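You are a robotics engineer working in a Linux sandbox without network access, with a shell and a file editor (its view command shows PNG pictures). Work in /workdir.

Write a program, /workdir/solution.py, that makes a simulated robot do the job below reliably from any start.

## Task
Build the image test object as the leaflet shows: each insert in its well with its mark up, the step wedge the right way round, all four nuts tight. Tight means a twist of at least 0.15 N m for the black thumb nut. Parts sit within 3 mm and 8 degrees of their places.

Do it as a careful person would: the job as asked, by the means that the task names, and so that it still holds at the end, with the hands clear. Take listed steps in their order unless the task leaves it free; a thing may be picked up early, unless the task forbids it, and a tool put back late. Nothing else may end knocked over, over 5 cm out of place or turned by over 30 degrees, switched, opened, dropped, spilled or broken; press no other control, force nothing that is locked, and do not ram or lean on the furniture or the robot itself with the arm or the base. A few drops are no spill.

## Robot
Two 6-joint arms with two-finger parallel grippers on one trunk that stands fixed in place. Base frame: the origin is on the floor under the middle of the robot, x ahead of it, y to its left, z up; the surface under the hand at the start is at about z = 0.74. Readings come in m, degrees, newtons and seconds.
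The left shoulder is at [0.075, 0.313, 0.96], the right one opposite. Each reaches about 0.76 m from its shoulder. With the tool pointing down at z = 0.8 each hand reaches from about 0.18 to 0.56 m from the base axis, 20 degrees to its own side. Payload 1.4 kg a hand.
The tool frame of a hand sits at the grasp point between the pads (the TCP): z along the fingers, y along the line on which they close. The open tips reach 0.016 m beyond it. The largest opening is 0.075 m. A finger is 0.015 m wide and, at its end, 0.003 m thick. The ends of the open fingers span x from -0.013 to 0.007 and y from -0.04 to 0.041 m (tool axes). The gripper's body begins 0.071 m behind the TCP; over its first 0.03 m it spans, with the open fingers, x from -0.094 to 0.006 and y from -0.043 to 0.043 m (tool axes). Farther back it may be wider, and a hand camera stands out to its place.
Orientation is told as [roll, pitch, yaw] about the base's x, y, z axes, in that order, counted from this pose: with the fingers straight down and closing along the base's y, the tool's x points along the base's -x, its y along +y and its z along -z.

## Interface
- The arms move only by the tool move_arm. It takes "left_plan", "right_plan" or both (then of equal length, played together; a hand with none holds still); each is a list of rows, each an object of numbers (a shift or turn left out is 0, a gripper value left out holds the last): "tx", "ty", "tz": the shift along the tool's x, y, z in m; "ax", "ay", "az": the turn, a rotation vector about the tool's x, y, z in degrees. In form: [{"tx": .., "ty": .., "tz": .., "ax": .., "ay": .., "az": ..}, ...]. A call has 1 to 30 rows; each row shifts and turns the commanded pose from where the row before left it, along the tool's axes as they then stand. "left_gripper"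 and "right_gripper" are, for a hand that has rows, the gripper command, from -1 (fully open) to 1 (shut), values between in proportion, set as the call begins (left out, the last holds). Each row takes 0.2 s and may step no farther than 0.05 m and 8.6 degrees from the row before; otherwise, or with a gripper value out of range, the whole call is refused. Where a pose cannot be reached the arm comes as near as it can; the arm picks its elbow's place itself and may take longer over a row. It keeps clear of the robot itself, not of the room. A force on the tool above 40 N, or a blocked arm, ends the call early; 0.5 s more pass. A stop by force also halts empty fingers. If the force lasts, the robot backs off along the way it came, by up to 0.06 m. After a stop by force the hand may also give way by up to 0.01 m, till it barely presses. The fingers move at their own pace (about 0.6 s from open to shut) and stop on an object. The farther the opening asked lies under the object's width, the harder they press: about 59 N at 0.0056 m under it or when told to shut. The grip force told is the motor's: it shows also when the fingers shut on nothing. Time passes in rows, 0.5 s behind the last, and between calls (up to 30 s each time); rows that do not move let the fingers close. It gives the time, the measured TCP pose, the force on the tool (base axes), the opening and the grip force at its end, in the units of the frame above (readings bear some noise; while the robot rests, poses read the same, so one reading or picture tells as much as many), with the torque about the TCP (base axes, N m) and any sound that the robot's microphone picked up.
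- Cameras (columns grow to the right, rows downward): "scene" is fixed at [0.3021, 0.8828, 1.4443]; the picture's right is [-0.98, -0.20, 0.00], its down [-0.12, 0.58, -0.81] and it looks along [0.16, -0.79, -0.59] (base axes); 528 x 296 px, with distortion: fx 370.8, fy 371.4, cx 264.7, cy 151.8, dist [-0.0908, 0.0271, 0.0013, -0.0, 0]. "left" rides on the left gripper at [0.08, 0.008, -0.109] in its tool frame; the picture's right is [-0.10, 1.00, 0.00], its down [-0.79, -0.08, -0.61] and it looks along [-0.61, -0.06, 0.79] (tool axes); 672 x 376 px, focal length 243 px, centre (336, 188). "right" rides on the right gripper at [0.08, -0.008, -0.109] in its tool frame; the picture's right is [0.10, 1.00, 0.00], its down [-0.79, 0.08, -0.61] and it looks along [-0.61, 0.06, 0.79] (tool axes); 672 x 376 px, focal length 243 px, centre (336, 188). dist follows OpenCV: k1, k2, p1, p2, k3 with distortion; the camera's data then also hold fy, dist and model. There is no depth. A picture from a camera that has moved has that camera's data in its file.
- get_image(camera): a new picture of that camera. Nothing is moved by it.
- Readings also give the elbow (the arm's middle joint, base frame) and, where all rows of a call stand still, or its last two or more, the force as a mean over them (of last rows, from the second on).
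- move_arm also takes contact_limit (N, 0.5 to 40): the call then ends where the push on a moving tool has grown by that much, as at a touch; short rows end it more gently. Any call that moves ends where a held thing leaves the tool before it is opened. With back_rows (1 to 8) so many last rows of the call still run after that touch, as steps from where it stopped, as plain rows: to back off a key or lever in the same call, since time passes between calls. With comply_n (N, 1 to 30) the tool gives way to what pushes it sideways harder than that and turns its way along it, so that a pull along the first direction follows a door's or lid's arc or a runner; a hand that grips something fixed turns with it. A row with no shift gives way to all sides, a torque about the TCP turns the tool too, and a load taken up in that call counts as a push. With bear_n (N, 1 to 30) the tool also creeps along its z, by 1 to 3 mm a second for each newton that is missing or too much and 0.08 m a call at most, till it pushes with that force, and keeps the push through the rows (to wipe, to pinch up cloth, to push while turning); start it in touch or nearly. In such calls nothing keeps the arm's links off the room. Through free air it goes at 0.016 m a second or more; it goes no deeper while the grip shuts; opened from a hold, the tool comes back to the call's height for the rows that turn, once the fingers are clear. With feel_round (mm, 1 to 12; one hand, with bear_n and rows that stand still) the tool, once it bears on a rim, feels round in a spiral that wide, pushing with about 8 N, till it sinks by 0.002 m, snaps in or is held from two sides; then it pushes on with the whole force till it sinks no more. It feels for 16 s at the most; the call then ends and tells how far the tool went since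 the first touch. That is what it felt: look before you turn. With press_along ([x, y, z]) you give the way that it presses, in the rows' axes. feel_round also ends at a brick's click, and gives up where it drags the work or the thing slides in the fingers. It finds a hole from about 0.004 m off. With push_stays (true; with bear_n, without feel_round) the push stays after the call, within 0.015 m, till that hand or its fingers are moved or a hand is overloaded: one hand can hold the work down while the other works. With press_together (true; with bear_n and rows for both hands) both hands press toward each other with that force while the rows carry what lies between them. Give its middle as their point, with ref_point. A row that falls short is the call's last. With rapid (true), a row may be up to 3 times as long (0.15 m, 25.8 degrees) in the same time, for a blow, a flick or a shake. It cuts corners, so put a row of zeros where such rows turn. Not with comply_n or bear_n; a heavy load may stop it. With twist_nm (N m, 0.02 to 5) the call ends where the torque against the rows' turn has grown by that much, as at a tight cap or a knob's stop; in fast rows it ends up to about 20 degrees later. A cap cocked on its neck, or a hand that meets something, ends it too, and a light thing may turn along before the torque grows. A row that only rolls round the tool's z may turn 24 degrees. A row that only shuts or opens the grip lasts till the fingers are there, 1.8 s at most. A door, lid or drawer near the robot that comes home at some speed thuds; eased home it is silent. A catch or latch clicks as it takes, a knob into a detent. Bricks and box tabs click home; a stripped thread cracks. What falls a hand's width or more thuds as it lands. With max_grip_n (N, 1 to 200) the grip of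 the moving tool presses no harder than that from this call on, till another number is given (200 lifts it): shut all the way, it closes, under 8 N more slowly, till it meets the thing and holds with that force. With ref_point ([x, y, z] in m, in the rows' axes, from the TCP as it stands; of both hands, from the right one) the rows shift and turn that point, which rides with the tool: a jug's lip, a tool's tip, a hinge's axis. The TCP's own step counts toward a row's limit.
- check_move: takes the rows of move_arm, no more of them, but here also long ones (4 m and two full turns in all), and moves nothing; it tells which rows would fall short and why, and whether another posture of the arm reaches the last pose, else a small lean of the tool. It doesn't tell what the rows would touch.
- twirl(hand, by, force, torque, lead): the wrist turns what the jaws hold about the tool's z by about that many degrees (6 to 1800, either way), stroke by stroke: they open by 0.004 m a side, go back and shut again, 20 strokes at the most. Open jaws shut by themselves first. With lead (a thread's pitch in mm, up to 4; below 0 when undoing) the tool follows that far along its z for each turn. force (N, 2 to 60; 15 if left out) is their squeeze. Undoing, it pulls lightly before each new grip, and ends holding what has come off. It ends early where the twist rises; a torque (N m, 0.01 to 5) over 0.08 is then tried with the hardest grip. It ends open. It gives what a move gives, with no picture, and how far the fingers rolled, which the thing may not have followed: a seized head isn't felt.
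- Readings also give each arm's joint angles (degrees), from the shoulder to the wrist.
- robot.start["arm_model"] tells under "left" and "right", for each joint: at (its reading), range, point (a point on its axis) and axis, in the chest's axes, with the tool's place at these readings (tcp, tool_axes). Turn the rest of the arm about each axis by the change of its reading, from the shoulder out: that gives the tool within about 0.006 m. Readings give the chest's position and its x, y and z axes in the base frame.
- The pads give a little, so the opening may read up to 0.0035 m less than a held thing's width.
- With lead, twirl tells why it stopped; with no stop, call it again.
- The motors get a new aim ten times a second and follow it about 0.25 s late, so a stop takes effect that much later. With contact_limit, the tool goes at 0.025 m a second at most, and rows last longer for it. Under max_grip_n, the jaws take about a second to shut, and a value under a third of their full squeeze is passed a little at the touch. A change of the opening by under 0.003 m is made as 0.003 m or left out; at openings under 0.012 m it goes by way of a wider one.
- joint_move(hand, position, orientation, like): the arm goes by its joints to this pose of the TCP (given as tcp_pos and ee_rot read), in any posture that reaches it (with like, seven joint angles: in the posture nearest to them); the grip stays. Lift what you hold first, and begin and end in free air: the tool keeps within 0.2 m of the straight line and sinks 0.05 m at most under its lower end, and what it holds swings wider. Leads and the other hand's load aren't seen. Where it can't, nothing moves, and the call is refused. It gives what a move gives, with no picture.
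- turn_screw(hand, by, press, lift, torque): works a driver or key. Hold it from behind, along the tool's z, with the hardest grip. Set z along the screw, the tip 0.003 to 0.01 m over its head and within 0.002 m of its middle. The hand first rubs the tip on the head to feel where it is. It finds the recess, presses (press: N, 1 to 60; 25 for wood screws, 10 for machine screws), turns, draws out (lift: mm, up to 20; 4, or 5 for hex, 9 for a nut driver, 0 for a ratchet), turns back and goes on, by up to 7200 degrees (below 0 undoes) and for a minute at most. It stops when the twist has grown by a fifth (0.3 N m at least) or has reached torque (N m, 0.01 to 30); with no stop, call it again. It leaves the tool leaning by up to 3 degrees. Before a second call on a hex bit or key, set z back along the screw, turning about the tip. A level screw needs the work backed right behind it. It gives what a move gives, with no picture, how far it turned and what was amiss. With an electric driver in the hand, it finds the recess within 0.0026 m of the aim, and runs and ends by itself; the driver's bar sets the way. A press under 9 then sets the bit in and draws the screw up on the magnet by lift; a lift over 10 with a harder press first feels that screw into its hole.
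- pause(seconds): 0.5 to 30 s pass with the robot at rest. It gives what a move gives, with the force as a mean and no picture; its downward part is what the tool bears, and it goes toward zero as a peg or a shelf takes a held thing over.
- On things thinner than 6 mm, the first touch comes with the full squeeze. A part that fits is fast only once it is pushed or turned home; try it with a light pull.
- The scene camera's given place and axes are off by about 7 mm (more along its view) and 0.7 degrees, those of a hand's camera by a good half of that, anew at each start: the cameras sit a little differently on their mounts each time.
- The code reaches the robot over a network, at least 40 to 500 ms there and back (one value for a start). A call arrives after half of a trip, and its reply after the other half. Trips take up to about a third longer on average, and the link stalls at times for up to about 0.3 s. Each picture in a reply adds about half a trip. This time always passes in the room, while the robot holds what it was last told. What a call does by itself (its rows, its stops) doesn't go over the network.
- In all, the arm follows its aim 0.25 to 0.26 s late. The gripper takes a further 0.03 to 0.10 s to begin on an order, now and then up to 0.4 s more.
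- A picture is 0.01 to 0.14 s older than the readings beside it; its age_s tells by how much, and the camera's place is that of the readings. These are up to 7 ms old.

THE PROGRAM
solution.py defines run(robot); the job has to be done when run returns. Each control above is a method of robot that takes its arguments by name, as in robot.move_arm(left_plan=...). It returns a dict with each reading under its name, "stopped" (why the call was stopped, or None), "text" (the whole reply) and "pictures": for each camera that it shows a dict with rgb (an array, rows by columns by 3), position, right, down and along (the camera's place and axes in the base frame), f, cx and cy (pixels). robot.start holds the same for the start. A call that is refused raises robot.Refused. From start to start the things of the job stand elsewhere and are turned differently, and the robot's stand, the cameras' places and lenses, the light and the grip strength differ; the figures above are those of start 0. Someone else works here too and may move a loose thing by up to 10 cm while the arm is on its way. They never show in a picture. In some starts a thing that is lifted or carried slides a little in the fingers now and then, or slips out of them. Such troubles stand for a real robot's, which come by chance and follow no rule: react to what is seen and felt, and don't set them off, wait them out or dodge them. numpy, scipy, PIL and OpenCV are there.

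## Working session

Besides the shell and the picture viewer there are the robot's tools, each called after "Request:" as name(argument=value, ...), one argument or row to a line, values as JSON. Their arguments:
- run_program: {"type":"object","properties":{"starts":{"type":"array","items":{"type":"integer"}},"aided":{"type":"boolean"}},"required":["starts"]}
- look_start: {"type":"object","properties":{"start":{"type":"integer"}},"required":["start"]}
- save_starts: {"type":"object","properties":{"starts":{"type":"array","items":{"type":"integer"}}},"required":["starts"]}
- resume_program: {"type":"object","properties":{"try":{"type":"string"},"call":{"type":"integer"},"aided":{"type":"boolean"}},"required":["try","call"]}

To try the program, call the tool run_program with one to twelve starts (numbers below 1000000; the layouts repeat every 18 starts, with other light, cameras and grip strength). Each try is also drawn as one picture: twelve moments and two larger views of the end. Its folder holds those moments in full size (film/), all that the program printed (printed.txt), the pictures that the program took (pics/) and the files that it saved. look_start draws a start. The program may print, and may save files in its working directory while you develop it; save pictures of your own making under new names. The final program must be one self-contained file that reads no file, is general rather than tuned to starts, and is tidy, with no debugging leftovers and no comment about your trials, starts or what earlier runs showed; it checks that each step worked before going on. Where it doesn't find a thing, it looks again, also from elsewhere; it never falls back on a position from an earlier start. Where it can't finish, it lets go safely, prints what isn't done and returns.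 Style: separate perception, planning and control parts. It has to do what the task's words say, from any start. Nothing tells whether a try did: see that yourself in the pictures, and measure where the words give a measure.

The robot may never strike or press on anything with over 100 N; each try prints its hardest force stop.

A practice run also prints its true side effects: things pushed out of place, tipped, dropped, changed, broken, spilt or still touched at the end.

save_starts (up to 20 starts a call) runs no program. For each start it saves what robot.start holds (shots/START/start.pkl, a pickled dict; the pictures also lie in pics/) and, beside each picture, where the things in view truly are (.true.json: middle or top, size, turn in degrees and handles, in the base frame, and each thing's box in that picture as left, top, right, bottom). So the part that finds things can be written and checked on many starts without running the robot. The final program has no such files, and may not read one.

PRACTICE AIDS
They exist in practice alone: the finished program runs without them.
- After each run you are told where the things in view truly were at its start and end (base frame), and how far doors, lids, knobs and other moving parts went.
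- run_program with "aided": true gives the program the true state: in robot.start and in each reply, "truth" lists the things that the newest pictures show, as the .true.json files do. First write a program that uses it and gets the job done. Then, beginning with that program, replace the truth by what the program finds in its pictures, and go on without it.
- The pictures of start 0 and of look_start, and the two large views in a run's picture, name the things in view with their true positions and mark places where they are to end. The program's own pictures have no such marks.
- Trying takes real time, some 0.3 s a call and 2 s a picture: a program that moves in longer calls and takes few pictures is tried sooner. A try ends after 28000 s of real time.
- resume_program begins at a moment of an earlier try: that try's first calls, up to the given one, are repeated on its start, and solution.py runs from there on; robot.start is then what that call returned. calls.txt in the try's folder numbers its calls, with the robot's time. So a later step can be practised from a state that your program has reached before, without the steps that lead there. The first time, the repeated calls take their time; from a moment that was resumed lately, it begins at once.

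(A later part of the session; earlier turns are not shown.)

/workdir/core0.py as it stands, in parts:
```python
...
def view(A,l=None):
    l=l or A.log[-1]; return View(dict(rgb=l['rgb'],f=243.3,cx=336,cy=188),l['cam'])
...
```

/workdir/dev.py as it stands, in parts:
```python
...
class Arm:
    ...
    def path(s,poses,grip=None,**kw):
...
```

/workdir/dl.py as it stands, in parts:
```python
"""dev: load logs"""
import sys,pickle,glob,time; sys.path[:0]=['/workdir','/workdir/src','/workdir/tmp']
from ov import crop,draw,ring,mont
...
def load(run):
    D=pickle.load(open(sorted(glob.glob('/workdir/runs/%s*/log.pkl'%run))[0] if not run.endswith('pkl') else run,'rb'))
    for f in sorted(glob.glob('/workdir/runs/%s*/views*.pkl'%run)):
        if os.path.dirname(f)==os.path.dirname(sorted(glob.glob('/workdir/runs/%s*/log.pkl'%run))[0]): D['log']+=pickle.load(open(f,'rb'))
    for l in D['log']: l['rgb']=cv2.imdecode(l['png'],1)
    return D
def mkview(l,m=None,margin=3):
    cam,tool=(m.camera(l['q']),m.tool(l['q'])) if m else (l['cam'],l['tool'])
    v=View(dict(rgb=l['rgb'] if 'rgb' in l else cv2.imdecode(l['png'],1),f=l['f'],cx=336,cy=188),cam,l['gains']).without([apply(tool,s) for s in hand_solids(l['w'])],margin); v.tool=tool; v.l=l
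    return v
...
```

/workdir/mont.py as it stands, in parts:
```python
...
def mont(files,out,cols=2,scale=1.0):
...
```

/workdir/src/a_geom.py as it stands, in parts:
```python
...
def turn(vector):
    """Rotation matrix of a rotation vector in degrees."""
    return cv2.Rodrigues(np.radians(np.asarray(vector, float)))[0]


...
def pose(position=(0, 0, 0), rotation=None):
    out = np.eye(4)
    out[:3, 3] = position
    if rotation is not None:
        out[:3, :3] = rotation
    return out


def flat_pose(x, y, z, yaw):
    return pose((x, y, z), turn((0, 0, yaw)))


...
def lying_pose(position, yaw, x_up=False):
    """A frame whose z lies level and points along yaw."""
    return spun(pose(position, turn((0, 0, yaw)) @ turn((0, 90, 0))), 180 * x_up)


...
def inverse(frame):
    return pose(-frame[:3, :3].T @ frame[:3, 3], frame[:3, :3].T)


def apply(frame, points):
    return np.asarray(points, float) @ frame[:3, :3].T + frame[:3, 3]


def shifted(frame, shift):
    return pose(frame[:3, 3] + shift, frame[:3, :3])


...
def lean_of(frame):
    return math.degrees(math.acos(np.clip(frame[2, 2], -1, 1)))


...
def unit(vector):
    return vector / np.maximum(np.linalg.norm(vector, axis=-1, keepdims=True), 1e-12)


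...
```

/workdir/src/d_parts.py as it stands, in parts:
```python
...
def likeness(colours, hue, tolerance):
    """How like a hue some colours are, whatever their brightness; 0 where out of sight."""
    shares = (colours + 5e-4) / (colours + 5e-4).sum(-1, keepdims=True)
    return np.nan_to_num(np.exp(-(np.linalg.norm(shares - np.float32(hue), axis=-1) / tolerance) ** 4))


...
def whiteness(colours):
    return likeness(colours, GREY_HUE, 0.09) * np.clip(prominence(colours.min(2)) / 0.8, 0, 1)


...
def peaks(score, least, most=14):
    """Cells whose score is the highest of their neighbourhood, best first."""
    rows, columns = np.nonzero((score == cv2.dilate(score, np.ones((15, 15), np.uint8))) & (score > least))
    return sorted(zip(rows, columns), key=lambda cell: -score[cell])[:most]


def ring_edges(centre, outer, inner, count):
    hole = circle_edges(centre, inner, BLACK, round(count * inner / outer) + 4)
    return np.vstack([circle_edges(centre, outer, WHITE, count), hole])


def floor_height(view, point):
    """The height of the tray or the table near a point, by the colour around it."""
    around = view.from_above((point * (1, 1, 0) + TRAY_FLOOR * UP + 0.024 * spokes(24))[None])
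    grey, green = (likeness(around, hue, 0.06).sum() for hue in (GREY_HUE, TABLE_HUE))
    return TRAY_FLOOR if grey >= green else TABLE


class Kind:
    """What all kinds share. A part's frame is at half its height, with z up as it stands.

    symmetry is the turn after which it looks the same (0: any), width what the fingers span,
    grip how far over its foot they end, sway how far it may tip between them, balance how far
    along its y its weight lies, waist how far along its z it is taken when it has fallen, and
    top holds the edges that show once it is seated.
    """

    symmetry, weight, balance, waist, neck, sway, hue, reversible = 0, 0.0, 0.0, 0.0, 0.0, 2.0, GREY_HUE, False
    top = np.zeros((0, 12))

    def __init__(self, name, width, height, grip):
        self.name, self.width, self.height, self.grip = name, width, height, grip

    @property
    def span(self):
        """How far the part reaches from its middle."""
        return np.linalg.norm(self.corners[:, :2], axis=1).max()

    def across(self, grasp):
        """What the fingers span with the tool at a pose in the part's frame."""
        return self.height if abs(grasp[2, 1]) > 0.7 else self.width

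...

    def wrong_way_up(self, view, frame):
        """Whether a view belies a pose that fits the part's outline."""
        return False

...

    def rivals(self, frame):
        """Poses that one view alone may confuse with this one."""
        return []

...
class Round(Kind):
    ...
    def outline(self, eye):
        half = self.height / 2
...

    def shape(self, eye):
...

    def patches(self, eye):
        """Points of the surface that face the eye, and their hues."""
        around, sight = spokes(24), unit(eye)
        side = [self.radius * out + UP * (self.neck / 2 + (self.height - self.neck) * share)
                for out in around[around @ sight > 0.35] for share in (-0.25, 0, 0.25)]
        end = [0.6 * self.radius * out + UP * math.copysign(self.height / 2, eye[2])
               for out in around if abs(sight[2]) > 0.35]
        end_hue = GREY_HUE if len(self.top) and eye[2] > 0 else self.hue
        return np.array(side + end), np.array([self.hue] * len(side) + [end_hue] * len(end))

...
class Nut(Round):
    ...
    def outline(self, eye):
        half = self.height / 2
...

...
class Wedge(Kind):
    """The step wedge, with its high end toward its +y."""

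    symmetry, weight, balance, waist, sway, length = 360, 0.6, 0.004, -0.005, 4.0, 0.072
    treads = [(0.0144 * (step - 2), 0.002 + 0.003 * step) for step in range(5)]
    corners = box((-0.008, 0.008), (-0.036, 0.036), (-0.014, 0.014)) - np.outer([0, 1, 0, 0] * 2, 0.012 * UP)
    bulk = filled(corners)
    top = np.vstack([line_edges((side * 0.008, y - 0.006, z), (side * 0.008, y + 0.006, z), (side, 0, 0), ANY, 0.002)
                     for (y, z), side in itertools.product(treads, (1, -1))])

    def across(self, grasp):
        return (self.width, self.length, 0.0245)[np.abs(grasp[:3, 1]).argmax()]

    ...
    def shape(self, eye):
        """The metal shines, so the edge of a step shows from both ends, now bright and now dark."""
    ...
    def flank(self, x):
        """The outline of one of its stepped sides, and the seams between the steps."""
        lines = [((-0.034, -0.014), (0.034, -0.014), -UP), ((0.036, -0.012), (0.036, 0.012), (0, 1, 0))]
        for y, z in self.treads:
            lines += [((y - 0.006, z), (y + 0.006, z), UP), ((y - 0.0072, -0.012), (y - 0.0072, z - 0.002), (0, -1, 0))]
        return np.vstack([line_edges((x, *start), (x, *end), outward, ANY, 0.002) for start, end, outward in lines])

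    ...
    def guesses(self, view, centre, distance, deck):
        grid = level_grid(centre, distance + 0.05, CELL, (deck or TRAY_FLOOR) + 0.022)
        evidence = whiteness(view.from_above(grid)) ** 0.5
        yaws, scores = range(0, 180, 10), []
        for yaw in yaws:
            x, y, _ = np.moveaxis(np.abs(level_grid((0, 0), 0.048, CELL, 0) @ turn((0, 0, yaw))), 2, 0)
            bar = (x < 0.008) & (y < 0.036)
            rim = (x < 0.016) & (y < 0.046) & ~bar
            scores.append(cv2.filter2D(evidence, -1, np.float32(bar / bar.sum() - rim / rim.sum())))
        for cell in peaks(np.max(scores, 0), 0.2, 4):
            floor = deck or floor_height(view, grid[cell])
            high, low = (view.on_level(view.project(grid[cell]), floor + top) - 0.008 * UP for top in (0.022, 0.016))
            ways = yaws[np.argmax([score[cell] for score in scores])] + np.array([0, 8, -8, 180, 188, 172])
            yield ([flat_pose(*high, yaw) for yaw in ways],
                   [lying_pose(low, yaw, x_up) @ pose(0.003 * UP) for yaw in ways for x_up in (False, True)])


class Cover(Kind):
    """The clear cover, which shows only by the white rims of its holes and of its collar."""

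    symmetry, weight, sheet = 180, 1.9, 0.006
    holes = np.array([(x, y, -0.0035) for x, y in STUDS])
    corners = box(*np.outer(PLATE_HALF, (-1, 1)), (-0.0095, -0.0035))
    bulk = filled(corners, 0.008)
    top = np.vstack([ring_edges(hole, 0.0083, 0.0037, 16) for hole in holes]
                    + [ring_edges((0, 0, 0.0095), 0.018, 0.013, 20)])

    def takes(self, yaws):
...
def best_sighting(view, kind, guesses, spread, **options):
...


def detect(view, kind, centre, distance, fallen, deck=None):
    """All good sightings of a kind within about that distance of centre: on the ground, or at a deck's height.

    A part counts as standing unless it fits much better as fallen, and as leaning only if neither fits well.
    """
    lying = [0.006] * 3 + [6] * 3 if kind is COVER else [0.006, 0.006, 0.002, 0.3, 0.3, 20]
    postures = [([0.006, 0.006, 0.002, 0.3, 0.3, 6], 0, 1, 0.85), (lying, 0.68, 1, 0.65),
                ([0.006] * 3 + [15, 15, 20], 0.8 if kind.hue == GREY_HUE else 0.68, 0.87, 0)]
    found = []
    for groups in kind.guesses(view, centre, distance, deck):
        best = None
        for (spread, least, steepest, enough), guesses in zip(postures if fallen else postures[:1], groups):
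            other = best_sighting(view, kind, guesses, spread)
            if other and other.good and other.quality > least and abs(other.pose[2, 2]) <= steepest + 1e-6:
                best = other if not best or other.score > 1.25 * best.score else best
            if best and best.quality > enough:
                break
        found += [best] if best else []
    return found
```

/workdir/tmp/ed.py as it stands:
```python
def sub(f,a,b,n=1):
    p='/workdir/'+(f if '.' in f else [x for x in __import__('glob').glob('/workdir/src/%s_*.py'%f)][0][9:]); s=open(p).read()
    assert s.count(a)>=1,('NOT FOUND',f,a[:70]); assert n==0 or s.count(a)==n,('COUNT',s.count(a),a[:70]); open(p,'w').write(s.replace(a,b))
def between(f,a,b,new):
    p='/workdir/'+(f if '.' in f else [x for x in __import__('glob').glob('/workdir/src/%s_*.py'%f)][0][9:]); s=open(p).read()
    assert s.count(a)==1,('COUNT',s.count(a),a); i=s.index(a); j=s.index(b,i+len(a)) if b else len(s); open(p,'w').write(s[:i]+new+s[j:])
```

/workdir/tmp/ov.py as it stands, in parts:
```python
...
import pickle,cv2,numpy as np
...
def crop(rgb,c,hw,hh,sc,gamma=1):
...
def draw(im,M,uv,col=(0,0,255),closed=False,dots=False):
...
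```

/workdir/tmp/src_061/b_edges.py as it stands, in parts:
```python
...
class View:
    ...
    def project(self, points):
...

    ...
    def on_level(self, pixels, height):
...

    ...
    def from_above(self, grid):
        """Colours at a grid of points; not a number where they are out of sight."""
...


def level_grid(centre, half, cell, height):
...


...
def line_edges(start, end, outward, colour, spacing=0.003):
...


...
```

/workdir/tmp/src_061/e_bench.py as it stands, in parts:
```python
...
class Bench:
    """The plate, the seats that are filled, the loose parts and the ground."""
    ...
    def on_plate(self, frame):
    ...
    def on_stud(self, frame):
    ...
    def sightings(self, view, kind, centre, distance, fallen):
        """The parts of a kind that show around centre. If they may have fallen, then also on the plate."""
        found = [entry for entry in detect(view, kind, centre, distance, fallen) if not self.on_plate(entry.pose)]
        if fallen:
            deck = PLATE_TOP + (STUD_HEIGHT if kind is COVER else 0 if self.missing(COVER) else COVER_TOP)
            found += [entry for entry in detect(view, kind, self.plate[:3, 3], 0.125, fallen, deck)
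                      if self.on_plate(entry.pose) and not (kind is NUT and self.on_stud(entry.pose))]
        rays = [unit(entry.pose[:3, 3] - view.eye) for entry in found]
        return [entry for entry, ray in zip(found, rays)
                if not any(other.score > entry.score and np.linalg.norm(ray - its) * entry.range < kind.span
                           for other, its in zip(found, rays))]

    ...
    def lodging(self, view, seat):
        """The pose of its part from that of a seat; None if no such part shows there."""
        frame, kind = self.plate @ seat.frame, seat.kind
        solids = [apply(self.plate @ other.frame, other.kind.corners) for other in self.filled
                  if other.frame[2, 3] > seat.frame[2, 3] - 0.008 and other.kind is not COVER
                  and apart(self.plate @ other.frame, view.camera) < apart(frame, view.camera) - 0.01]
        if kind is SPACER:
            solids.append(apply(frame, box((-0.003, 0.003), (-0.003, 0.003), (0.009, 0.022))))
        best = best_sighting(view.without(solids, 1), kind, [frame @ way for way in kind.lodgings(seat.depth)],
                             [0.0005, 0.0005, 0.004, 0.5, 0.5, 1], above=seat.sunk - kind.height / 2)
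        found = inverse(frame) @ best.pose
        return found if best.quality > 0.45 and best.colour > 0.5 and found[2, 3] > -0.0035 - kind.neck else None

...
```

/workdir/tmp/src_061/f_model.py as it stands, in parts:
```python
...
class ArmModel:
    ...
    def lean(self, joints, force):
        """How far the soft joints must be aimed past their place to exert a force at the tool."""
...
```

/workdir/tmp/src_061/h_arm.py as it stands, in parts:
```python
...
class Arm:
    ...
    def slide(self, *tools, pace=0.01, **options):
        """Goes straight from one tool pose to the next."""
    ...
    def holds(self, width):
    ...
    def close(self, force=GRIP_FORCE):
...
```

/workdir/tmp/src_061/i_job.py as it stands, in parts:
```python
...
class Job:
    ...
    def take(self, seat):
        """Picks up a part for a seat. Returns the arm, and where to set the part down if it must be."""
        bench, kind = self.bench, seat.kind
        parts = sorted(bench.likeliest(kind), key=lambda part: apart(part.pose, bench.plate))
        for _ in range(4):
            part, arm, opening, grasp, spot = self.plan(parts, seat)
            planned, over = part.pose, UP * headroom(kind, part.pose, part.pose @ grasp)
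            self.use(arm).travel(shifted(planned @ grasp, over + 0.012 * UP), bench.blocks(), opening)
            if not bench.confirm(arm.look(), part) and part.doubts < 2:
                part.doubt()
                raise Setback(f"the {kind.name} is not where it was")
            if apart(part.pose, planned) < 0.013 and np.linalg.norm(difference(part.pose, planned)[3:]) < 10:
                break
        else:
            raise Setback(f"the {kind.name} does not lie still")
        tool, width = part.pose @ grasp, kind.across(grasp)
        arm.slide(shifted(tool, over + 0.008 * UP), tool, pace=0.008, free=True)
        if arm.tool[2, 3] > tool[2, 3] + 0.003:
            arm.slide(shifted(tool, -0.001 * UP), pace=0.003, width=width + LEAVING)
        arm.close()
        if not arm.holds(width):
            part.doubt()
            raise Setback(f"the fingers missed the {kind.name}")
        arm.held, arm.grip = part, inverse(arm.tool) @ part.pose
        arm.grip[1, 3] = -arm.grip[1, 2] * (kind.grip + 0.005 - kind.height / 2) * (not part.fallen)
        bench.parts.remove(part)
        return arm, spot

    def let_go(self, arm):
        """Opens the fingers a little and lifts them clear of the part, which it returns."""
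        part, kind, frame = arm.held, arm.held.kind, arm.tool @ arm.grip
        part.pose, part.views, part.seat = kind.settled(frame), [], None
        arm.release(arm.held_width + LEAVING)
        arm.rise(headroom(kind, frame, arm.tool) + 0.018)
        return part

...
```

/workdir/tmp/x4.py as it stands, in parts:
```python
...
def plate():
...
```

```bash
cd /workdir && cat > tmp/w7.py <<'E'
from dl import *
import e_bench,d_parts
BS=[None]
class F2(Fit):
    def __init__(s,*a,**k): Fit.__init__(s,*a,**k); BS.append(s)
d_parts.Fit=F2
def bs(*a,**k):
    del BS[1:]; BS[0]=best_sighting(*a,**k); BS[0].fit=next(f for f in BS[1:] if f.quality==BS[0].quality); return BS[0]
e_bench.best_sighting=bs
out=[]
for f in sorted(glob.glob('/tmp/w/0*.pkl')):
    A=pickle.load(open(f,'rb')); neg=[];pos=[]
    for l in A:
        if l.get('fit') is None or l['held']=='step wedge' or len(l['filled'])<7: continue
        b=Bench(); b.plate=l['fit']; seat=b.seats[9]; b.filled=[b.seats[i] for i in l['filled'] if i!=9]+[seat]
        c=(b.plate@seat.frame)[:3,3]
        d=np.linalg.norm(c-l['t']['centre']) if l['t'] else (0 if 9 in l['filled'] and l['run']<'062' else 1)
        v=mkview(l); px=v.project(c)
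        if not(20<px[0]<650 and 15<px[1]<230) or np.linalg.norm(c-v.eye)>.24: continue
        r=b.lodging(v,seat); s=BS[0]; F=s.fit; L=F.matches[0].local
        if s.share<.6: continue
        side=np.abs(L[:,0])>.007; inner=~side&(np.abs(L[:,1])<.03); st=F.matches[0].strength
        out.append((l['run'],l['i'],0 if d<.014 and l['run']<'062' else 1 if d<.04 else 2,s.quality,s.colour,F.agree[side].mean(),F.agree[inner].mean(),F.agree[~side].mean(),(F.agree*(st>.12))[inner].mean(),(F.agree*(st>.12)).mean()))
X=np.array([o[2:] for o in out],float)
for k,n in enumerate(('seated','near','empty')):
    m=X[:,0]==k; print(n,m.sum())
    for j,c in enumerate('q colour side inner cross inner12 q12'.split()): print('   ',c,np.nanpercentile(X[m,j+1],[0,5,25,50,75,95,100]))
print([(o[0],o[1],round(float(o[6]),2)) for o in out if o[2]==2 and o[6]>.45 or o[2]==0 and o[6]<.6])
E
time ./r w7 2>&1| sed 's/np.float[0-9]*//g' | cut -c1-1500
```

```text
<string>:23: RuntimeWarning: Mean of empty slice.
numpy/_core/_methods.py:144: RuntimeWarning: invalid value encountered in scalar divide
  ret = ret.dtype.type(ret / rcount)
seated 60
    q [0.61 0.64 0.77 0.82 0.87 0.94 0.98]
    colour [0.98 0.99 1.   1.   1.   1.   1.  ]
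    side [0.73 0.77 0.87 0.9  0.95 0.98 1.  ]
    inner [0.01 0.11 0.49 0.75 0.89 0.97 1.  ]
    cross [0.27 0.37 0.6  0.76 0.89 0.96 0.98]
    inner12 [0.   0.   0.12 0.46 0.75 0.96 0.97]
    q12 [0.55 0.59 0.65 0.71 0.81 0.94 0.98]
near 35
    q [0.35 0.4  0.48 0.54 0.61 0.78 0.85]
    colour [0.71 0.9  0.98 1.   1.   1.   1.  ]
    side [0.21 0.28 0.38 0.48 0.56 0.93 0.98]
    inner [0.09 0.27 0.44 0.61 0.68 0.8  0.97]
    cross [0.25 0.34 0.48 0.6  0.68 0.78 0.85]
    inner12 [0.   0.   0.16 0.39 0.45 0.58 0.7 ]
    q12 [0.21 0.3  0.37 0.42 0.51 0.66 0.79]
empty 133
    q [0.11 0.15 0.22 0.36 0.49 0.62 0.65]
    colour [0.   0.   0.   0.18 0.8  1.   1.  ]
    side [0.12 0.18 0.27 0.39 0.61 0.91 0.98]
    inner [0.   0.01 0.07 0.13 0.22 0.35 0.54]
    cross [0.01 0.04 0.09 0.22 0.31 0.39 0.48]
    inner12 [0.   0.   0.   0.03 0.12 0.25 0.3 ]
    q12 [0.03 0.08 0.16 0.25 0.44 0.58 0.62]
[('038_start1', 87, 0.01), ('038_start16', 101, 0.54), ('038_start2', 74, 0.48), ('038_start3', 75, 0.21), ('039_start6', 90, 0.54), ('046_start11098', 77, 0.26), ('046_start14125', 67, 0.11), ('046_start16143', 69, 0.04), ('046_start18161', 64, 0.52), ('046_start18161', 69, 0.07), ('046_start271828', 67, 0.53), ('046_start31415', 67, 0.5), ('046_start777', 77, 0.25), ('048_start20001', 72, 0.24), ('048_start20003', 74, 0.5), ('048_start20003', 79, 0.34), ('048_start20006', 76, 0.46), ('056_start318093', 66, 0.3), ('056_start72019', 85, 0.27), ('056_start76053', 67, 0.5), ('056_start90172', 63, 0.39), ('056_start90172', 68, 0.23)]
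real	0m29.539s
user	0m28.130s
sys	0m0.654s
```

```bash
cd /workdir && python3 - <<'E'
import pickle
o=pickle.load(open('/tmp/w/lod.pk','rb'))
print([(x[0][4:],x[1],round(float(x[5]),2),round(float(x[7]),1)) for x in o if x[2]==1 and x[9]])
E
grep -h -B7 "step wedge is not home" runs/0[345]*/dev.txt | grep "height\|not home" | sed 's/  */ /g' | cut -c1-100 | head -50
```

```text
[('start0', 90, 0.77, 1.0), ('start16', 85, 0.85, 1.0), ('start13116', 61, 0.8, 0.9), ('start15134', 69, 0.85, 1.0), ('start17152', 66, 0.77, 1.0), ('start18161', 64, 0.82, 1.0), ('start8071', 61, 0.88, 1.0), ('start20005', 78, 0.94, 0.9), ('start320110', 68, 0.95, 1.0), ('start70002', 62, 0.79, 1.0), ('start424102', 81, 0.46, 1.0), ('start424102', 82, 0.49, 1.0), ('start424102', 83, 0.35, 1.0), ('start424102', 85, 0.54, 0.9), ('start424102', 86, 0.54, 1.0), ('start424102', 87, 0.41, 1.0), ('start424102', 89, 0.49, 1.0), ('start424102', 90, 0.49, 1.0), ('start424102', 91, 0.41, 1.0), ('start424102', 93, 0.53, 1.0), ('start424102', 94, 0.61, 1.0), ('start424102', 95, 0.44, 1.0), ('start424102', 97, 0.49, 1.0), ('start424102', 98, 0.52, 1.0), ('start424102', 99, 0.39, 1.0), ('start424102', 102, 0.6, 1.0), ('start424102', 103, 0.68, 1.0), ('start424102', 104, 0.48, 1.0), ('start424102', 106, 0.51, 1.0), ('start424102', 107, 0.41, 1.0), ('start424102', 108, 0.47, 1.0)]
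[206 411s] height 1.6 yaw 179.8 q0.86 c1.00 s1.00 true [ -1. 0.9 0. -180. ]
[208 414s] height 0.8 yaw 179.8 q0.82 c1.00 s1.00 true [ -1. 0.9 0. -180. ]
[210 418s] height -0.5 yaw -179.9 q0.90 c1.00 s1.00 true [ -1. 0.9 0. -180. ]
[210 418s] PRINT Trying again: the step wedge is not home in its seat.
```

```bash
cd /workdir && cat > tmp/e1.py <<'E'
import sys; sys.path.insert(0,'/workdir/tmp')
from ed import *
between('d','''        lines = [((-0.034, -0.014)''','''
    def patches''','''        lines = [((-0.034, -0.013), (0.034, -0.013), 0.002), ((0.036, -0.012), (0.036, 0.012), 0.0015)]
        for y, z in self.treads:
            lines += [((y + 0.006, z), (y - 0.006, z), 0.002),
                      ((y - 0.0072, z - 0.002), (y - 0.0072, -0.012), 0.005 if z > 0.003 else 0.0015)]
        return np.vstack([line_edges((x, *start), (x, *end), unit(np.cross((0, *np.subtract(end, start)), (1, 0, 0))),
                                     ANY, spacing) for start, end, spacing in lines])
''')
sub('d','''    lying = [0.006] * 3 + [6] * 3 if kind is COVER else''','''    lying = [0.006] * 3 + [6] * 3 if kind in (COVER, WEDGE) else''')
E
python3 tmp/e1.py
cat > tmp/w8.py <<'E'
from dl import *
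from multiprocessing import Pool
# detection of the wedge in all close views; args: run patterns
def one(f):
    A=pickle.load(open(f,'rb')); out=[]; cnt={}
    for l in A:
        if l['held']=='step wedge' or not l['t'] or not l['vis'] or l['plate'] is None or 9 in l['filled'] and l['run']<'062' or 'tour' in l['tag'] or 'bearings' in l['tag'] and 'survey' not in l['tag']: continue
        t=l['t']; c=np.array(t['centre']); v=mkview(l); px=v.project(c); key=(l['run'],tuple(t['centre']),t['tilt'])
        if not(40<px[0]<630 and 25<px[1]<200) or np.linalg.norm(c-v.eye)>.3 or v.hidden[int(px[1]),int(px[0])]: continue
        cnt[key]=cnt.get(key,0)+1
        if cnt[key]>(N if l['run']>'062' else 3): continue
        b=Bench(); b.plate=l['plate']; b.filled=[b.seats[i] for i in l['filled'] if i!=9]; t0=time.time()
        S=b.sightings(v,WEDGE,v.on_level(v.centre*(1,.6),TABLE),0.2,True)
        near=[s for s in S if np.linalg.norm(s.pose[:3,3]-c)<.04]
        out.append((key,l['i'],[(s.pose,s.quality,s.score) for s in near],[(s.pose,s.quality) for s in S if s not in near],time.time()-t0))
    return out
N=8
F=[f for p in sys.argv[1:] for f in sorted(glob.glob('/tmp/w/%s*.pkl'%p))]
import multiprocessing as mp
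with mp.get_context('fork').Pool(2) as P: R=sum(P.map(one,F,1),[])
K={}
for r in R: K.setdefault(r[0],[]).append(r)
tot=[0,0,0]
for k,rs in K.items():
    s=[]; bad=False
    for r in rs:
        if not r[2]: s.append('%d:-'%r[1]); tot[1]+=1; continue
        p,q,sc=r[2][0]; ok=abs(lean_of(p)-k[2])<22 and np.linalg.norm(p[:3,3]-k[1])<.022; tot[0 if ok else 2]+=1; bad|=not ok
        s.append('%d:%s%.0f/%.0f'%(r[1],'' if ok else '!',lean_of(p),q*100))
    if k[2]>3 or bad: print(k[0][:3],k[0][9:],k[1][2],k[2],*s)
print('ok,none,wrong',tot,'false',[(r[0][0][9:],r[1],round(lean_of(p)),round(float(q),2)) for r in R for p,q in r[3]],'time',np.mean([r[4] for r in R]))
E
time ./r w8 062
```

```text
062 13 0.748 90 62:91/95 63:95/94 64:92/83 65:93/88 66:96/90 67:92/89 100:88/84 101:-
062 3 0.748 90 73:92/87 74:88/79 75:87/81 76:94/89 77:85/85 79:84/84 80:83/92 81:91/84
062 424102 0.769 90 78:94/90 79:88/80 80:93/91 81:93/88 82:90/82 83:84/88
062 424102 0.769 90 86:89/77 87:89/92 88:- 89:89/78 90:87/90 91:89/91 92:- 93:88/75
062 424102 0.769 90 102:88/88 103:87/88 104:90/89 105:-
062 424102 0.769 90 106:88/85 107:88/82 108:85/86 109:-
062 8 0.754 96 62:92/97 63:97/91 64:93/82 65:92/95 66:95/87 67:94/93 73:- 74:93/99
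062 8 0.748 90 82:96/92 83:94/94
062 8 0.748 90 84:- 85:90/78 86:91/94 88:91/84 89:91/76 90:95/91
062 8 0.754 50 92:- 93:- 94:- 95:- 96:- 97:- 98:- 99:-
ok,none,wrong [82, 18, 0] false [('424102', 48, 0, 0.61), ('8', 38, 84, 0.68), ('8', 39, 0, 0.77), ('8', 39, 1, 0.62)] time 0.6515044045448303
real	0m38.707s
user	1m7.986s
sys	0m0.302s
```

```bash
cd /workdir && sed -n 1,45p src/c_plate.py | grep -n "COLOUR\|PINK\|pink" ; cat > tmp/w9.py <<'E'
from dl import *
ims=[]
for a in sys.argv[1:]:
    r,idx=a.split(':'); A=pickle.load(open('/tmp/w/%s.pkl'%r,'rb'))
    for i in map(int,idx.split(',')):
        l=A[i]; v=mkview(l); c=np.array(l['t']['centre']); g=level_grid(c,.085,CELL,c[2]+.008); col=v.from_above(g)
        e=[whiteness(col)**.5,likeness(col,GREY_HUE,.09),1-likeness(col,TABLE_HUE,.06)]
        row=[np.nan_to_num(col)[...,::-1]**(1/2.6)]+[np.dstack([x]*3) for x in e]
        ims.append(cv2.resize(np.uint8(255*np.clip(np.hstack(row),0,1)),None,fx=1.3,fy=1.3))
mont(ims,'tmp/m.png',2,1)
E
./r w9 062_start8:92,93,94,96,97,99 062_start424102:88,105
```

```text
3:# Perception: the pink plate (+x toward its slot, +y away from its chest wall side)
15:TABLE_COLOUR = np.array([0.72, 1.3, 0.98])
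17:PINK = (1, -0.3, 0)
31:    return np.float32(TABLE_COLOUR / np.median(shares[greenness >= np.percentile(greenness, 60)], 0))
36:    hollows = np.vstack([circle_edges((*well, 0), WELL_RADIUS, PINK, 24) for well in WELLS.values()]
37:                        + [rectangle_edges((*SLOT, 0), *SLOT_HALF, PINK)])
39:    rows = np.vstack([hollows, rectangle_edges((0, 0, 0), *PLATE_HALF, PINK)]
```

View /workdir/tmp/m.png

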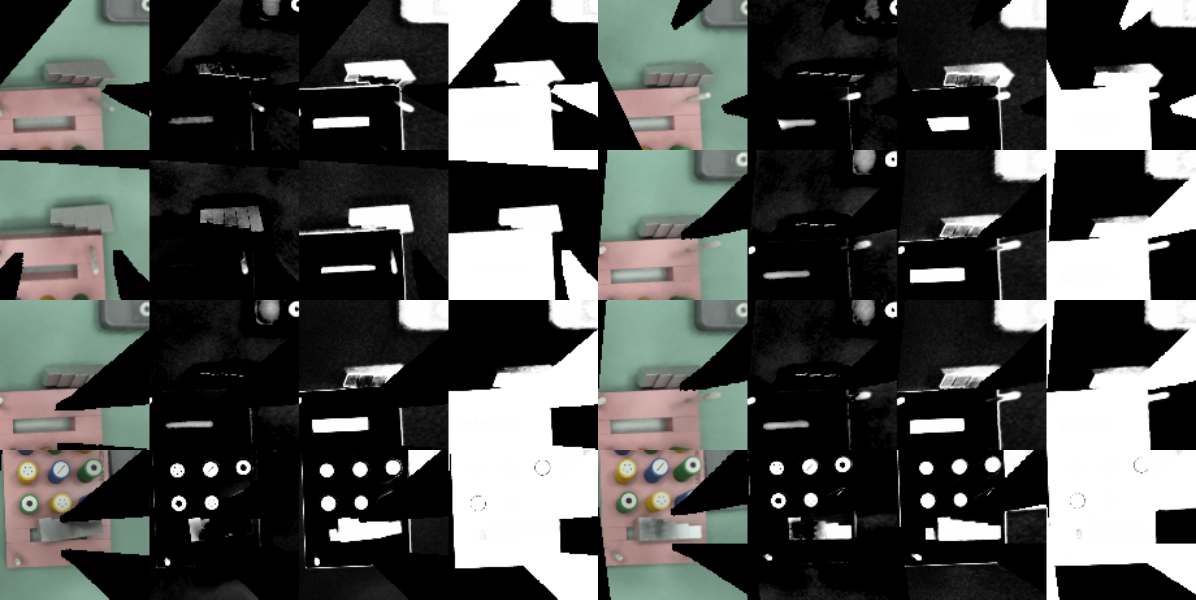

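```bash
cd /workdir && cat > tmp/e1.py <<'E'
import sys; sys.path.insert(0,'/workdir/tmp')
from ed import *
between('d','''        grid = level_grid(centre, distance + 0.05, CELL, (deck or TRAY_FLOOR) + 0.022)''','''

class Cover''','''        """For each bar that is brighter or greyer than the ground: poses that stand, that lie, and that lean."""
        grid = level_grid(centre, distance + 0.05, CELL, (deck or TRAY_FLOOR) + 0.022)
        colours = view.from_above(grid)
        for cell, yaw in bars(whiteness(colours) ** 0.5, 0.2) + bars(likeness(colours, GREY_HUE, 0.09), 0.55):
            floor = deck or floor_height(view, grid[cell])
            high, low = (view.on_level(view.project(grid[cell]), floor + top) - 0.008 * UP for top in (0.022, 0.016))
            ways = yaw + np.array([0, 8, -8, 180, 188, 172])
            standing = [flat_pose(*high, way) for way in ways]
            fallen = [lying_pose(low, way, x_up) @ pose(0.003 * UP) for way in ways for x_up in (False, True)]
            yield standing, fallen, fallen + [frame @ pose(rotation=turn((0, roll, 0)))
                                              for frame in standing for roll in range(-60, 61, 30)]
''')
sub('d','''def ring_edges(''','''def bars(evidence, least):
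    """Cells and yaws at which a bar of the step wedge's size stands out from its surroundings."""
    yaws, scores = range(0, 180, 10), []
    for yaw in yaws:
        x, y, _ = np.moveaxis(np.abs(level_grid((0, 0), 0.048, CELL, 0) @ turn((0, 0, yaw))), 2, 0)
        bar = (x < 0.008) & (y < 0.036)
        rim = (x < 0.016) & (y < 0.046) & ~bar
        scores.append(cv2.filter2D(evidence, -1, np.float32(bar / bar.sum() - rim / rim.sum())))
    return [(cell, yaws[np.argmax([score[cell] for score in scores])]) for cell in peaks(np.max(scores, 0), least, 4)]


def ring_edges(''')
between('d','''    lying = [0.006] * 3 + [6] * 3 if''','''    found = []
    for groups''','''    lying = [0.006] * 3 + [6] * 3 if kind is COVER else [0.006, 0.006, 0.002, 0.3, 0.3, 20]
    leaning = (0.72, 1) if kind is WEDGE else (0.8 if kind.hue == GREY_HUE else 0.68, 0.87)
    postures = [([0.006, 0.006, 0.002, 0.3, 0.3, 6], 0, 1, 0.85), (lying, 0.68, 1, 0.65),
                ([0.006] * 3 + [15, 15, 20], *leaning, 0)]
''')
sub('e','''        found = inverse(frame) @ best.pose
        return found if best.quality > 0.45 and''','''        found, least = inverse(frame) @ best.pose, 0.7 if kind is WEDGE else 0.45
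        return found if best.quality > least and''')
E
python3 tmp/e1.py; time ./r w8 0
```

```text
038 0 0.758 0 19:!0/89 22:!0/80 41:-
038 2 0.758 0 18:0/96 21:0/92 30:!0/60
062 13 0.748 90 62:90/92 63:90/86 64:90/72 65:90/90 66:90/84 67:90/81 100:90/77 101:90/84
062 3 0.748 90 73:90/85 74:90/83 75:90/75 76:90/83 77:90/86 79:90/87 80:90/84 81:90/83
062 424102 0.769 90 78:90/79 79:90/88 80:90/94 81:90/91 82:90/83 83:85/89
062 424102 0.769 90 86:90/85 87:90/90 88:- 89:90/74 90:90/84 91:90/96 92:- 93:90/76
062 424102 0.769 90 102:90/93 103:90/91 104:90/91 105:90/82
062 424102 0.769 90 106:90/86 107:90/80 108:85/86 109:90/77
062 8 0.754 96 62:90/73 63:97/90 64:90/85 65:90/78 66:96/91 67:95/90 73:94/86 74:90/72
062 8 0.748 90 82:90/91 83:90/92
062 8 0.748 90 84:90/73 85:90/80 86:90/93 88:90/80 89:90/81 90:90/96
062 8 0.754 50 92:50/76 93:- 94:57/82 95:60/81 96:- 97:- 98:- 99:-
ok,none,wrong [183, 31, 3] false [('6', 20, 0, 0.56), ('7', 34, 11, 0.76), ('13116', 23, 5, 0.74), ('15134', 46, 7, 0.75), ('31415', 40, 90, 0.78), ('31415', 41, 0, 0.58), ('8071', 24, 0, 0.55), ('999999', 26, 0, 0.56), ('20001', 54, 60, 0.73), ('20001', 54, 65, 0.76), ('20004', 20, 0, 0.56), ('20007', 25, 11, 0.73), ('20007', 26, 0, 0.58), ('90172', 40, 9, 0.76), ('90172', 40, 16, 0.73), ('424102', 31, 0, 0.58), ('424102', 48, 0, 0.61), ('424102', 91, 0, 0.56), ('424102', 104, 0, 0.57), ('8', 38, 0, 0.62), ('8', 39, 0, 0.77), ('8', 39, 1, 0.62), ('8', 85, 90, 0.71), ('8', 98, 0, 0.56)] time 2.1070814879808557
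real	4m14.899s
user	7m50.041s
sys	0m1.445s
```

```bash
cd /workdir && cat > tmp/wa.py <<'E'
from dl import *
ims=[]
for a in sys.argv[1:]:
    r,idx=a.split(':'); A=pickle.load(open(sorted(glob.glob('/tmp/w/%s.pkl'%(r if '_' in r else '*start'+r)))[-1],'rb'))
    for i in map(int,idx.split(',')):
        l=A[i]; v=mkview(l); c=np.array(l['t']['centre'])
        b=Bench(); b.plate=l['plate']; b.filled=[b.seats[i] for i in l['filled'] if i!=9]
        for s in b.sightings(v,WEDGE,v.on_level(v.centre*(1,.6),TABLE),0.2,True):
            if np.linalg.norm(s.pose[:3,3]-c)<.02: continue
            im,M=crop(cv2.imdecode(l['png'],1),v.project(s.pose[:3,3]),60,50,2); draw(im,M,v.project(apply(s.pose,WEDGE.shape(apply(inverse(s.pose),v.eye))[:,:3])),dots=True)
            cv2.putText(im,'%s %d l%.0f q%.2f sc%.0f r%.2f'%(r,i,lean_of(s.pose),s.quality,s.score,s.range),(3,12),0,.4,(255,255,0)); ims.append(im)
mont(ims,'tmp/m.png',6,1)
E
./r wa 038_start0:19 038_start2:30 7:34 13116:23 15134:46 31415:40,41 20001:54 20007:25 90172:40 424102:48,91,104 8:39,85,98
```

```text
(no output)
```

View /workdir/tmp/m.png

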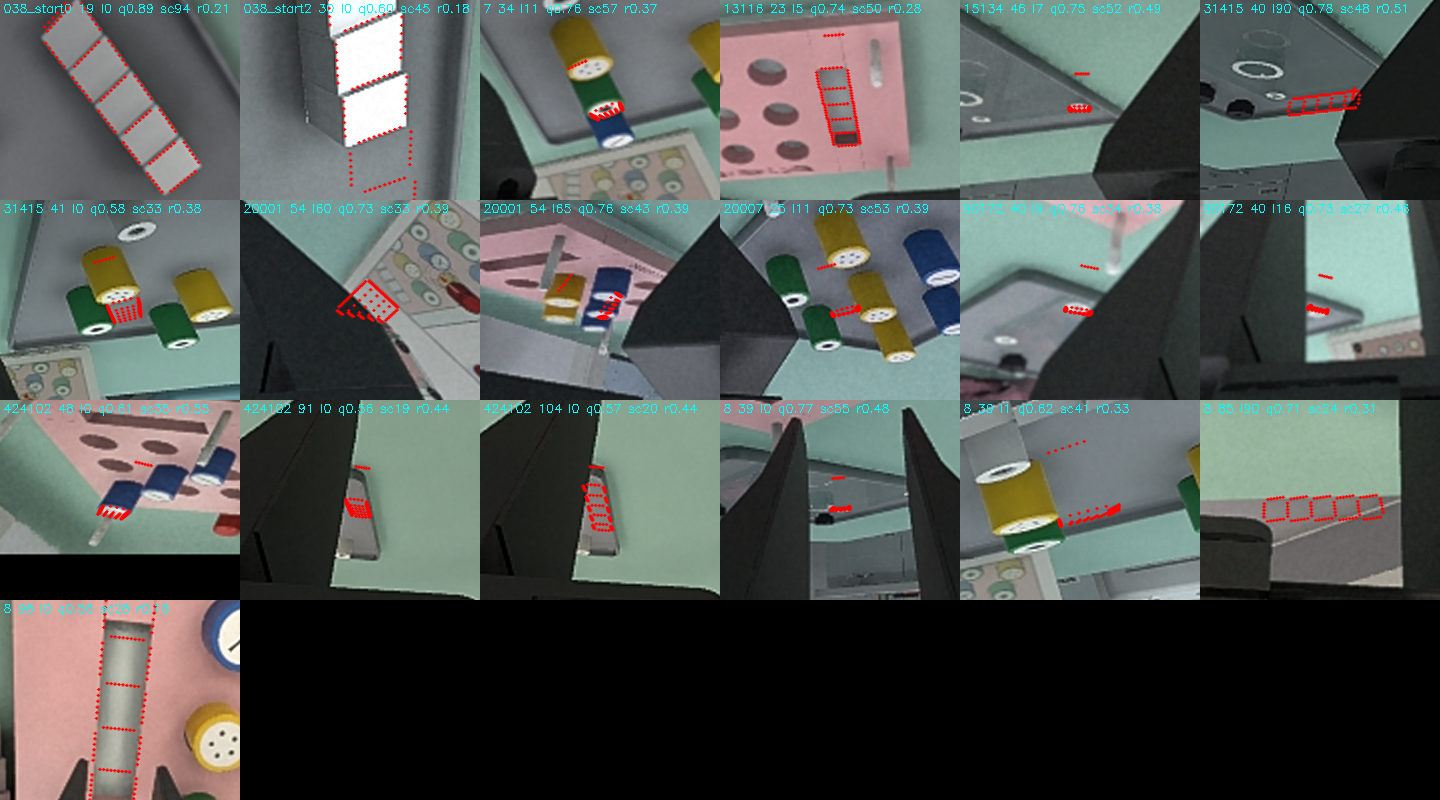

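```bash
cd /workdir && cat > tmp/e1.py <<'E'
import sys; sys.path.insert(0,'/workdir/tmp')
from ed import *
sub('d','''    along its y its weight lies, waist how far along its z it is taken when it has fallen, and
    top holds the edges that show once it is seated.
''','''    along its y its weight lies, and waist how far along its z it is taken when it has fallen.
    top holds the edges that show once it is seated, and a fit better than decoy tells it from its empty seat.
''')
sub('d','''    top = np.zeros((0, 12))
''','''    top, decoy = np.zeros((0, 12)), 0.45
''')
sub('d','waist, sway, length = 360, 0.6, 0.004, -0.005, 4.0, 0.072','waist, sway, decoy, length = 360, 0.6, 0.004, -0.005, 4.0, 0.7, 0.072')
sub('e','''        found, least = inverse(frame) @ best.pose, 0.7 if kind is WEDGE else 0.45
        return found if best.quality > least and best.colour > 0.5 and found[2, 3] > -0.0035 - kind.neck else None
''','''        found, shows = inverse(frame) @ best.pose, best.quality > kind.decoy and best.colour > 0.5
        return found if shows and found[2, 3] > -0.0035 - kind.neck else None
''')
sub('e','''                      if self.on_plate(entry.pose) and not (kind is NUT and self.on_stud(entry.pose))]''','''                      if self.on_plate(entry.pose) and entry.quality > kind.decoy
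                      and not (kind is NUT and self.on_stud(entry.pose))]''')
sub('d','wrong_way_up','doubtful',0)
sub('d','"""Whether a view belies a pose that fits the part\'s outline."""','"""Whether a view speaks against a pose although it fits the part\'s outline."""')
sub('d','''    def rivals(self, frame):
        ways = [frame] if''','''    def doubtful(self, view, frame):
        """Seen nearly end on, its outline fits anything."""
        return abs(unit(view.eye - frame[:3, 3]) @ frame[:3, 1]) > 0.82

    def rivals(self, frame):
        ways = [frame] if''')
between('i','''        tool, width = part.pose @ grasp, kind.across(grasp)
''','''        arm.close()
        if not arm.holds(width)''','''        width = kind.across(grasp)
        self.straddle(arm, part.pose @ grasp, over, width)
''')
sub('i','''    def let_go(self, arm):''','''    @staticmethod
    def straddle(arm, tool, over, width):
        """Lowers the open fingers around a part. Where they land on something, they try
        to either side if the part barely fits between them, and then with a smaller opening."""
        arm.slide(shifted(tool, over + 0.008 * UP), tool, pace=0.008, free=True)
        for step in (0.002, -0.004, 0.006, -0.008) if width + LEAVING > OPEN else ():
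            if arm.tool[2, 3] > tool[2, 3] + 0.007:
                tool = tool @ pose((0, step, 0))
                arm.slide(shifted(tool, over + 0.006 * UP), tool, pace=0.006)
        if arm.tool[2, 3] > tool[2, 3] + 0.003:
            arm.slide(shifted(tool, -0.001 * UP), pace=0.003, width=width + LEAVING)

    def let_go(self, arm):''')
E
python3 tmp/e1.py; echo '{"script":"w1","n":7,"tries":9,"seed":1}' > tmp/cfg.json; cd src && python3 -c "import i_job"
```

```text
(no output)
```

Request:
run_program(
  starts=[1,3,8,14],
  aided=true,
)

```text
start 1: the program ran to its end; ended at 1651 s after 475 calls; force stops 0; side effects: none; picture: runs/063_start1/film.png
truly, at the start (base frame, m): pink insert plate middle [0.485, 0.086, 0.766], turned -144.0 degrees; blue fibre insert middle [0.545, 0.34, 0.758], turned -90.0 degrees; yellow speck insert middle [0.649, 0.406, 0.758], turned -90.0 degrees; green mass insert middle [0.597, 0.274, 0.758], turned -90.0 degrees; green mass insert middle [0.649, 0.34, 0.758], turned -90.0 degrees; blue fibre insert middle [0.597, 0.406, 0.758], turned -90.0 degrees; yellow speck insert middle [0.545, 0.274, 0.758], turned -90.0 degrees; yellow speck insert middle [0.597, 0.34, 0.758], turned -90.0 degrees; green mass insert middle [0.545, 0.406, 0.758], turned -90.0 degrees; blue fibre insert middle [0.649, 0.274, 0.758], turned -90.0 degrees; step wedge middle [0.441, 0.304, 0.758], turned 0.0 degrees; clear cover plate middle [0.54, -0.125, 0.753], turned -2.0 degrees; red contrast plug middle [0.243, -0.199, 0.751], turned -148.0 degrees; white spacer middle [0.493, 0.406, 0.753], turned -90.0 degrees; white spacer middle [0.493, 0.34, 0.753], turned -90.0 degrees; white spacer middle [0.493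, 0.274, 0.753], turned -90.0 degrees
truly, at the end (base frame, m): pink insert plate middle [0.331, -0.004, 0.766], turned -94.0 degrees; blue fibre insert middle [0.372, 0.048, 0.764], turned -95.0 degrees; yellow speck insert middle [0.297, 0.052, 0.764], turned -165.0 degrees; green mass insert middle [0.368, -0.028, 0.764], turned -92.0 degrees; green mass insert middle [0.293, 0.015, 0.764], turned 176.0 degrees; blue fibre insert middle [0.291, -0.023, 0.764], turned 83.0 degrees; yellow speck insert middle [0.369, 0.01, 0.764], turned 122.0 degrees; yellow speck insert middle [0.329, -0.025, 0.764], turned -166.0 degrees; green mass insert middle [0.334, 0.051, 0.764], turned 176.0 degrees; blue fibre insert middle [0.332, 0.012, 0.764], turned -94.0 degrees; step wedge middle [0.344, -0.058, 0.77], turned 86.0 degrees; clear cover plate middle [0.54, -0.125, 0.753], turned -2.0 degrees; red contrast plug middle [0.243, -0.199, 0.751], turned -148.0 degrees; white spacer middle [0.493, 0.406, 0.753], turned -90.0 degrees; white spacer middle [0.493, 0.34, 0.753], turned -90.0 degrees; white spacer middle [0.493, 0.274, 0.753], turned -90.0 degrees

start 3: the program ran to its end; ended at 708 s after 361 calls; force stops 0; side effects: none; picture: runs/063_start3/film.png
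truly, at the start (base frame, m): pink insert plate middle [0.456, -0.005, 0.766], turned 179.0 degrees; blue fibre insert middle [0.545, 0.29, 0.758], turned -90.0 degrees; yellow speck insert middle [0.649, 0.356, 0.758], turned -90.0 degrees; green mass insert middle [0.597, 0.224, 0.758], turned -90.0 degrees; green mass insert middle [0.649, 0.29, 0.758], turned -90.0 degrees; blue fibre insert middle [0.597, 0.356, 0.758], turned -90.0 degrees; yellow speck insert middle [0.545, 0.224, 0.758], turned -90.0 degrees; yellow speck insert middle [0.597, 0.29, 0.758], turned -90.0 degrees; green mass insert middle [0.545, 0.356, 0.758], turned -90.0 degrees; blue fibre insert middle [0.649, 0.224, 0.758], turned -90.0 degrees; step wedge middle [0.441, 0.254, 0.758], turned 0.0 degrees; clear cover plate middle [0.545, -0.176, 0.753], turned 0.0 degrees; red contrast plug middle [0.253, -0.242, 0.751], turned 144.0 degrees; white spacer middle [0.493, 0.356, 0.753], turned -90.0 degrees; white spacer middle [0.493, 0.29, 0.753], turned -90.0 degrees; white spacer middle [0.493, 0.224, 0.753], turned -90.0 degrees
truly, at the end (base frame, m): pink insert plate middle [0.336, 0.005, 0.766], turned 101.0 degrees; blue fibre insert middle [0.31, -0.055, 0.764], turned 99.0 degrees; yellow speck insert middle [0.384, -0.041, 0.764], turned -115.0 degrees; green mass insert middle [0.294, 0.02, 0.764], turned -169.0 degrees; green mass insert middle [0.377, -0.003, 0.764], turned -177.0 degrees; blue fibre insert middle [0.37, 0.033, 0.764], turned -90.0 degrees; yellow speck insert middle [0.302, -0.017, 0.764], turned -115.0 degrees; yellow speck insert middle [0.332, 0.027, 0.764], turned 179.0 degrees; green mass insert middle [0.347, -0.047, 0.764], turned -114.0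 degrees; blue fibre insert middle [0.34, -0.011, 0.764], turned -80.0 degrees; step wedge middle [0.365, 0.064, 0.77], turned 113.0 degrees; clear cover plate middle [0.545, -0.176, 0.753], turned 0.0 degrees; red contrast plug middle [0.253, -0.242, 0.751], turned 144.0 degrees; white spacer middle [0.493, 0.356, 0.753], turned -90.0 degrees; white spacer middle [0.493, 0.29, 0.753], turned -90.0 degrees; white spacer middle [0.493, 0.224, 0.753], turned -90.0 degrees

start 8: the program ran to its end; ended at 1848 s after 651 calls; force stops 0; side effects: none; picture: runs/063_start8/film.png
truly, at the start (base frame, m): pink insert plate middle [0.457, -0.084, 0.766], turned -162.0 degrees; blue fibre insert middle [0.547, 0.166, 0.758], turned -86.0 degrees; yellow speck insert middle [0.646, 0.239, 0.758], turned -86.0 degrees; green mass insert middle [0.604, 0.104, 0.758], turned -86.0 degrees; green mass insert middle [0.651, 0.174, 0.758], turned -86.0 degrees; blue fibre insert middle [0.594, 0.236, 0.758], turned -86.0 degrees; yellow speck insert middle [0.552, 0.1, 0.758], turned -86.0 degrees; yellow speck insert middle [0.599, 0.17, 0.758], turned -86.0 degrees; green mass insert middle [0.542, 0.232, 0.758], turned -86.0 degrees; blue fibre insert middle [0.655, 0.108, 0.758], turned -86.0 degrees; step wedge middle [0.446, 0.123, 0.758], turned 4.0 degrees; clear cover plate middle [0.545, -0.276, 0.753], turned 0.0 degrees; red contrast plug middle [0.304, -0.333, 0.751], turned -118.0 degrees; white spacer middle [0.49, 0.228, 0.753], turned -86.0 degrees; white spacer middle [0.495, 0.162, 0.753], turned -86.0 degrees; white spacer middle [0.5, 0.096, 0.753], turned -86.0 degrees
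truly, at the end (base frame, m): pink insert plate middle [0.325, -0.02, 0.766], turned -92.0 degrees; blue fibre insert middle [0.365, 0.033, 0.764], turned -101.0 degrees; yellow speck insert middle [0.29, 0.035, 0.764], turned -164.0 degrees; green mass insert middle [0.362, -0.043, 0.764], turned -159.0 degrees; green mass insert middle [0.288, -0.003, 0.764], turned -141.0 degrees; blue fibre insert middle [0.286, -0.04, 0.764], turned -92.0 degrees; yellow speck insert middle [0.363, -0.006, 0.764], turned 52.0 degrees; yellow speck insert middle [0.325, -0.042, 0.764], turned -165.0 degrees; green mass insert middle [0.327, 0.034, 0.764], turned -105.0 degrees; blue fibre insert middle [0.325, -0.005, 0.764], turned -90.0 degrees; step wedge middle [0.402, 0.011, 0.766], turned 89.0 degrees; clear cover plate middle [0.545, -0.276, 0.753], turned 0.0 degrees; red contrast plug middle [0.304, -0.333, 0.751], turned -118.0 degrees; white spacer middle [0.49, 0.228, 0.753], turned -86.0 degrees; white spacer middle [0.495, 0.162, 0.753], turned -86.0 degrees; white spacer middle [0.438, 0.224, 0.753], turned -86.0 degrees

start 14: the program ran to its end; ended at 2070 s after 706 calls; force stops 0; side effects: none; picture: runs/063_start14/film.png
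truly, at the start (base frame, m): pink insert plate middle [0.454, -0.053, 0.766], turned 90.0 degrees; blue fibre insert middle [0.545, 0.19, 0.758], turned -90.0 degrees; yellow speck insert middle [0.649, 0.256, 0.758], turned -90.0 degrees; green mass insert middle [0.597, 0.124, 0.758], turned -90.0 degrees; green mass insert middle [0.649, 0.19, 0.758], turned -90.0 degrees; blue fibre insert middle [0.597, 0.256, 0.758], turned -90.0 degrees; yellow speck insert middle [0.545, 0.124, 0.758], turned -90.0 degrees; yellow speck insert middle [0.597, 0.19, 0.758], turned -90.0 degrees; green mass insert middle [0.545, 0.256, 0.758], turned -90.0 degrees; blue fibre insert middle [0.649, 0.124, 0.758], turned -90.0 degrees; step wedge middle [0.441, 0.154, 0.758], turned 0.0 degrees; clear cover plate middle [0.545, -0.276, 0.753], turned 0.0 degrees; red contrast plug middle [0.392, -0.306, 0.751], turned -173.0 degrees; white spacer middle [0.493, 0.256, 0.753], turned -90.0 degrees; white spacer middle [0.493, 0.19, 0.753], turned -90.0 degrees; white spacer middle [0.493, 0.124, 0.753], turned -90.0 degrees
truly, at the end (base frame, m): pink insert plate middle [0.319, 0.006, 0.766], turned 100.0 degrees; blue fibre insert middle [0.29, -0.054, 0.764], turned -79.0 degrees; yellow speck insert middle [0.366, -0.041, 0.764], turned -116.0 degrees; green mass insert middle [0.277, 0.021, 0.764], turned -105.0 degrees; green mass insert middle [0.359, -0.004, 0.764], turned -153.0 degrees; blue fibre insert middle [0.353, 0.033, 0.764], turned -81.0 degrees; yellow speck insert middle [0.284, -0.016, 0.764], turned -45.0 degrees; yellow speck insert middle [0.314, 0.027, 0.764], turned 173.0 degrees; green mass insert middle [0.328, -0.047, 0.764], turned -81.0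 degrees; blue fibre insert middle [0.322, -0.01, 0.764], turned -76.0 degrees; step wedge middle [0.343, 0.082, 0.77], turned -127.0 degrees; clear cover plate middle [0.545, -0.276, 0.753], turned 0.0 degrees; red contrast plug middle [0.392, -0.306, 0.751], turned -173.0 degrees; white spacer middle [0.493, 0.256, 0.753], turned -90.0 degrees; white spacer middle [0.493, 0.19, 0.753], turned -90.0 degrees; white spacer middle [0.441, 0.256, 0.753], turned -90.0 degrees
```

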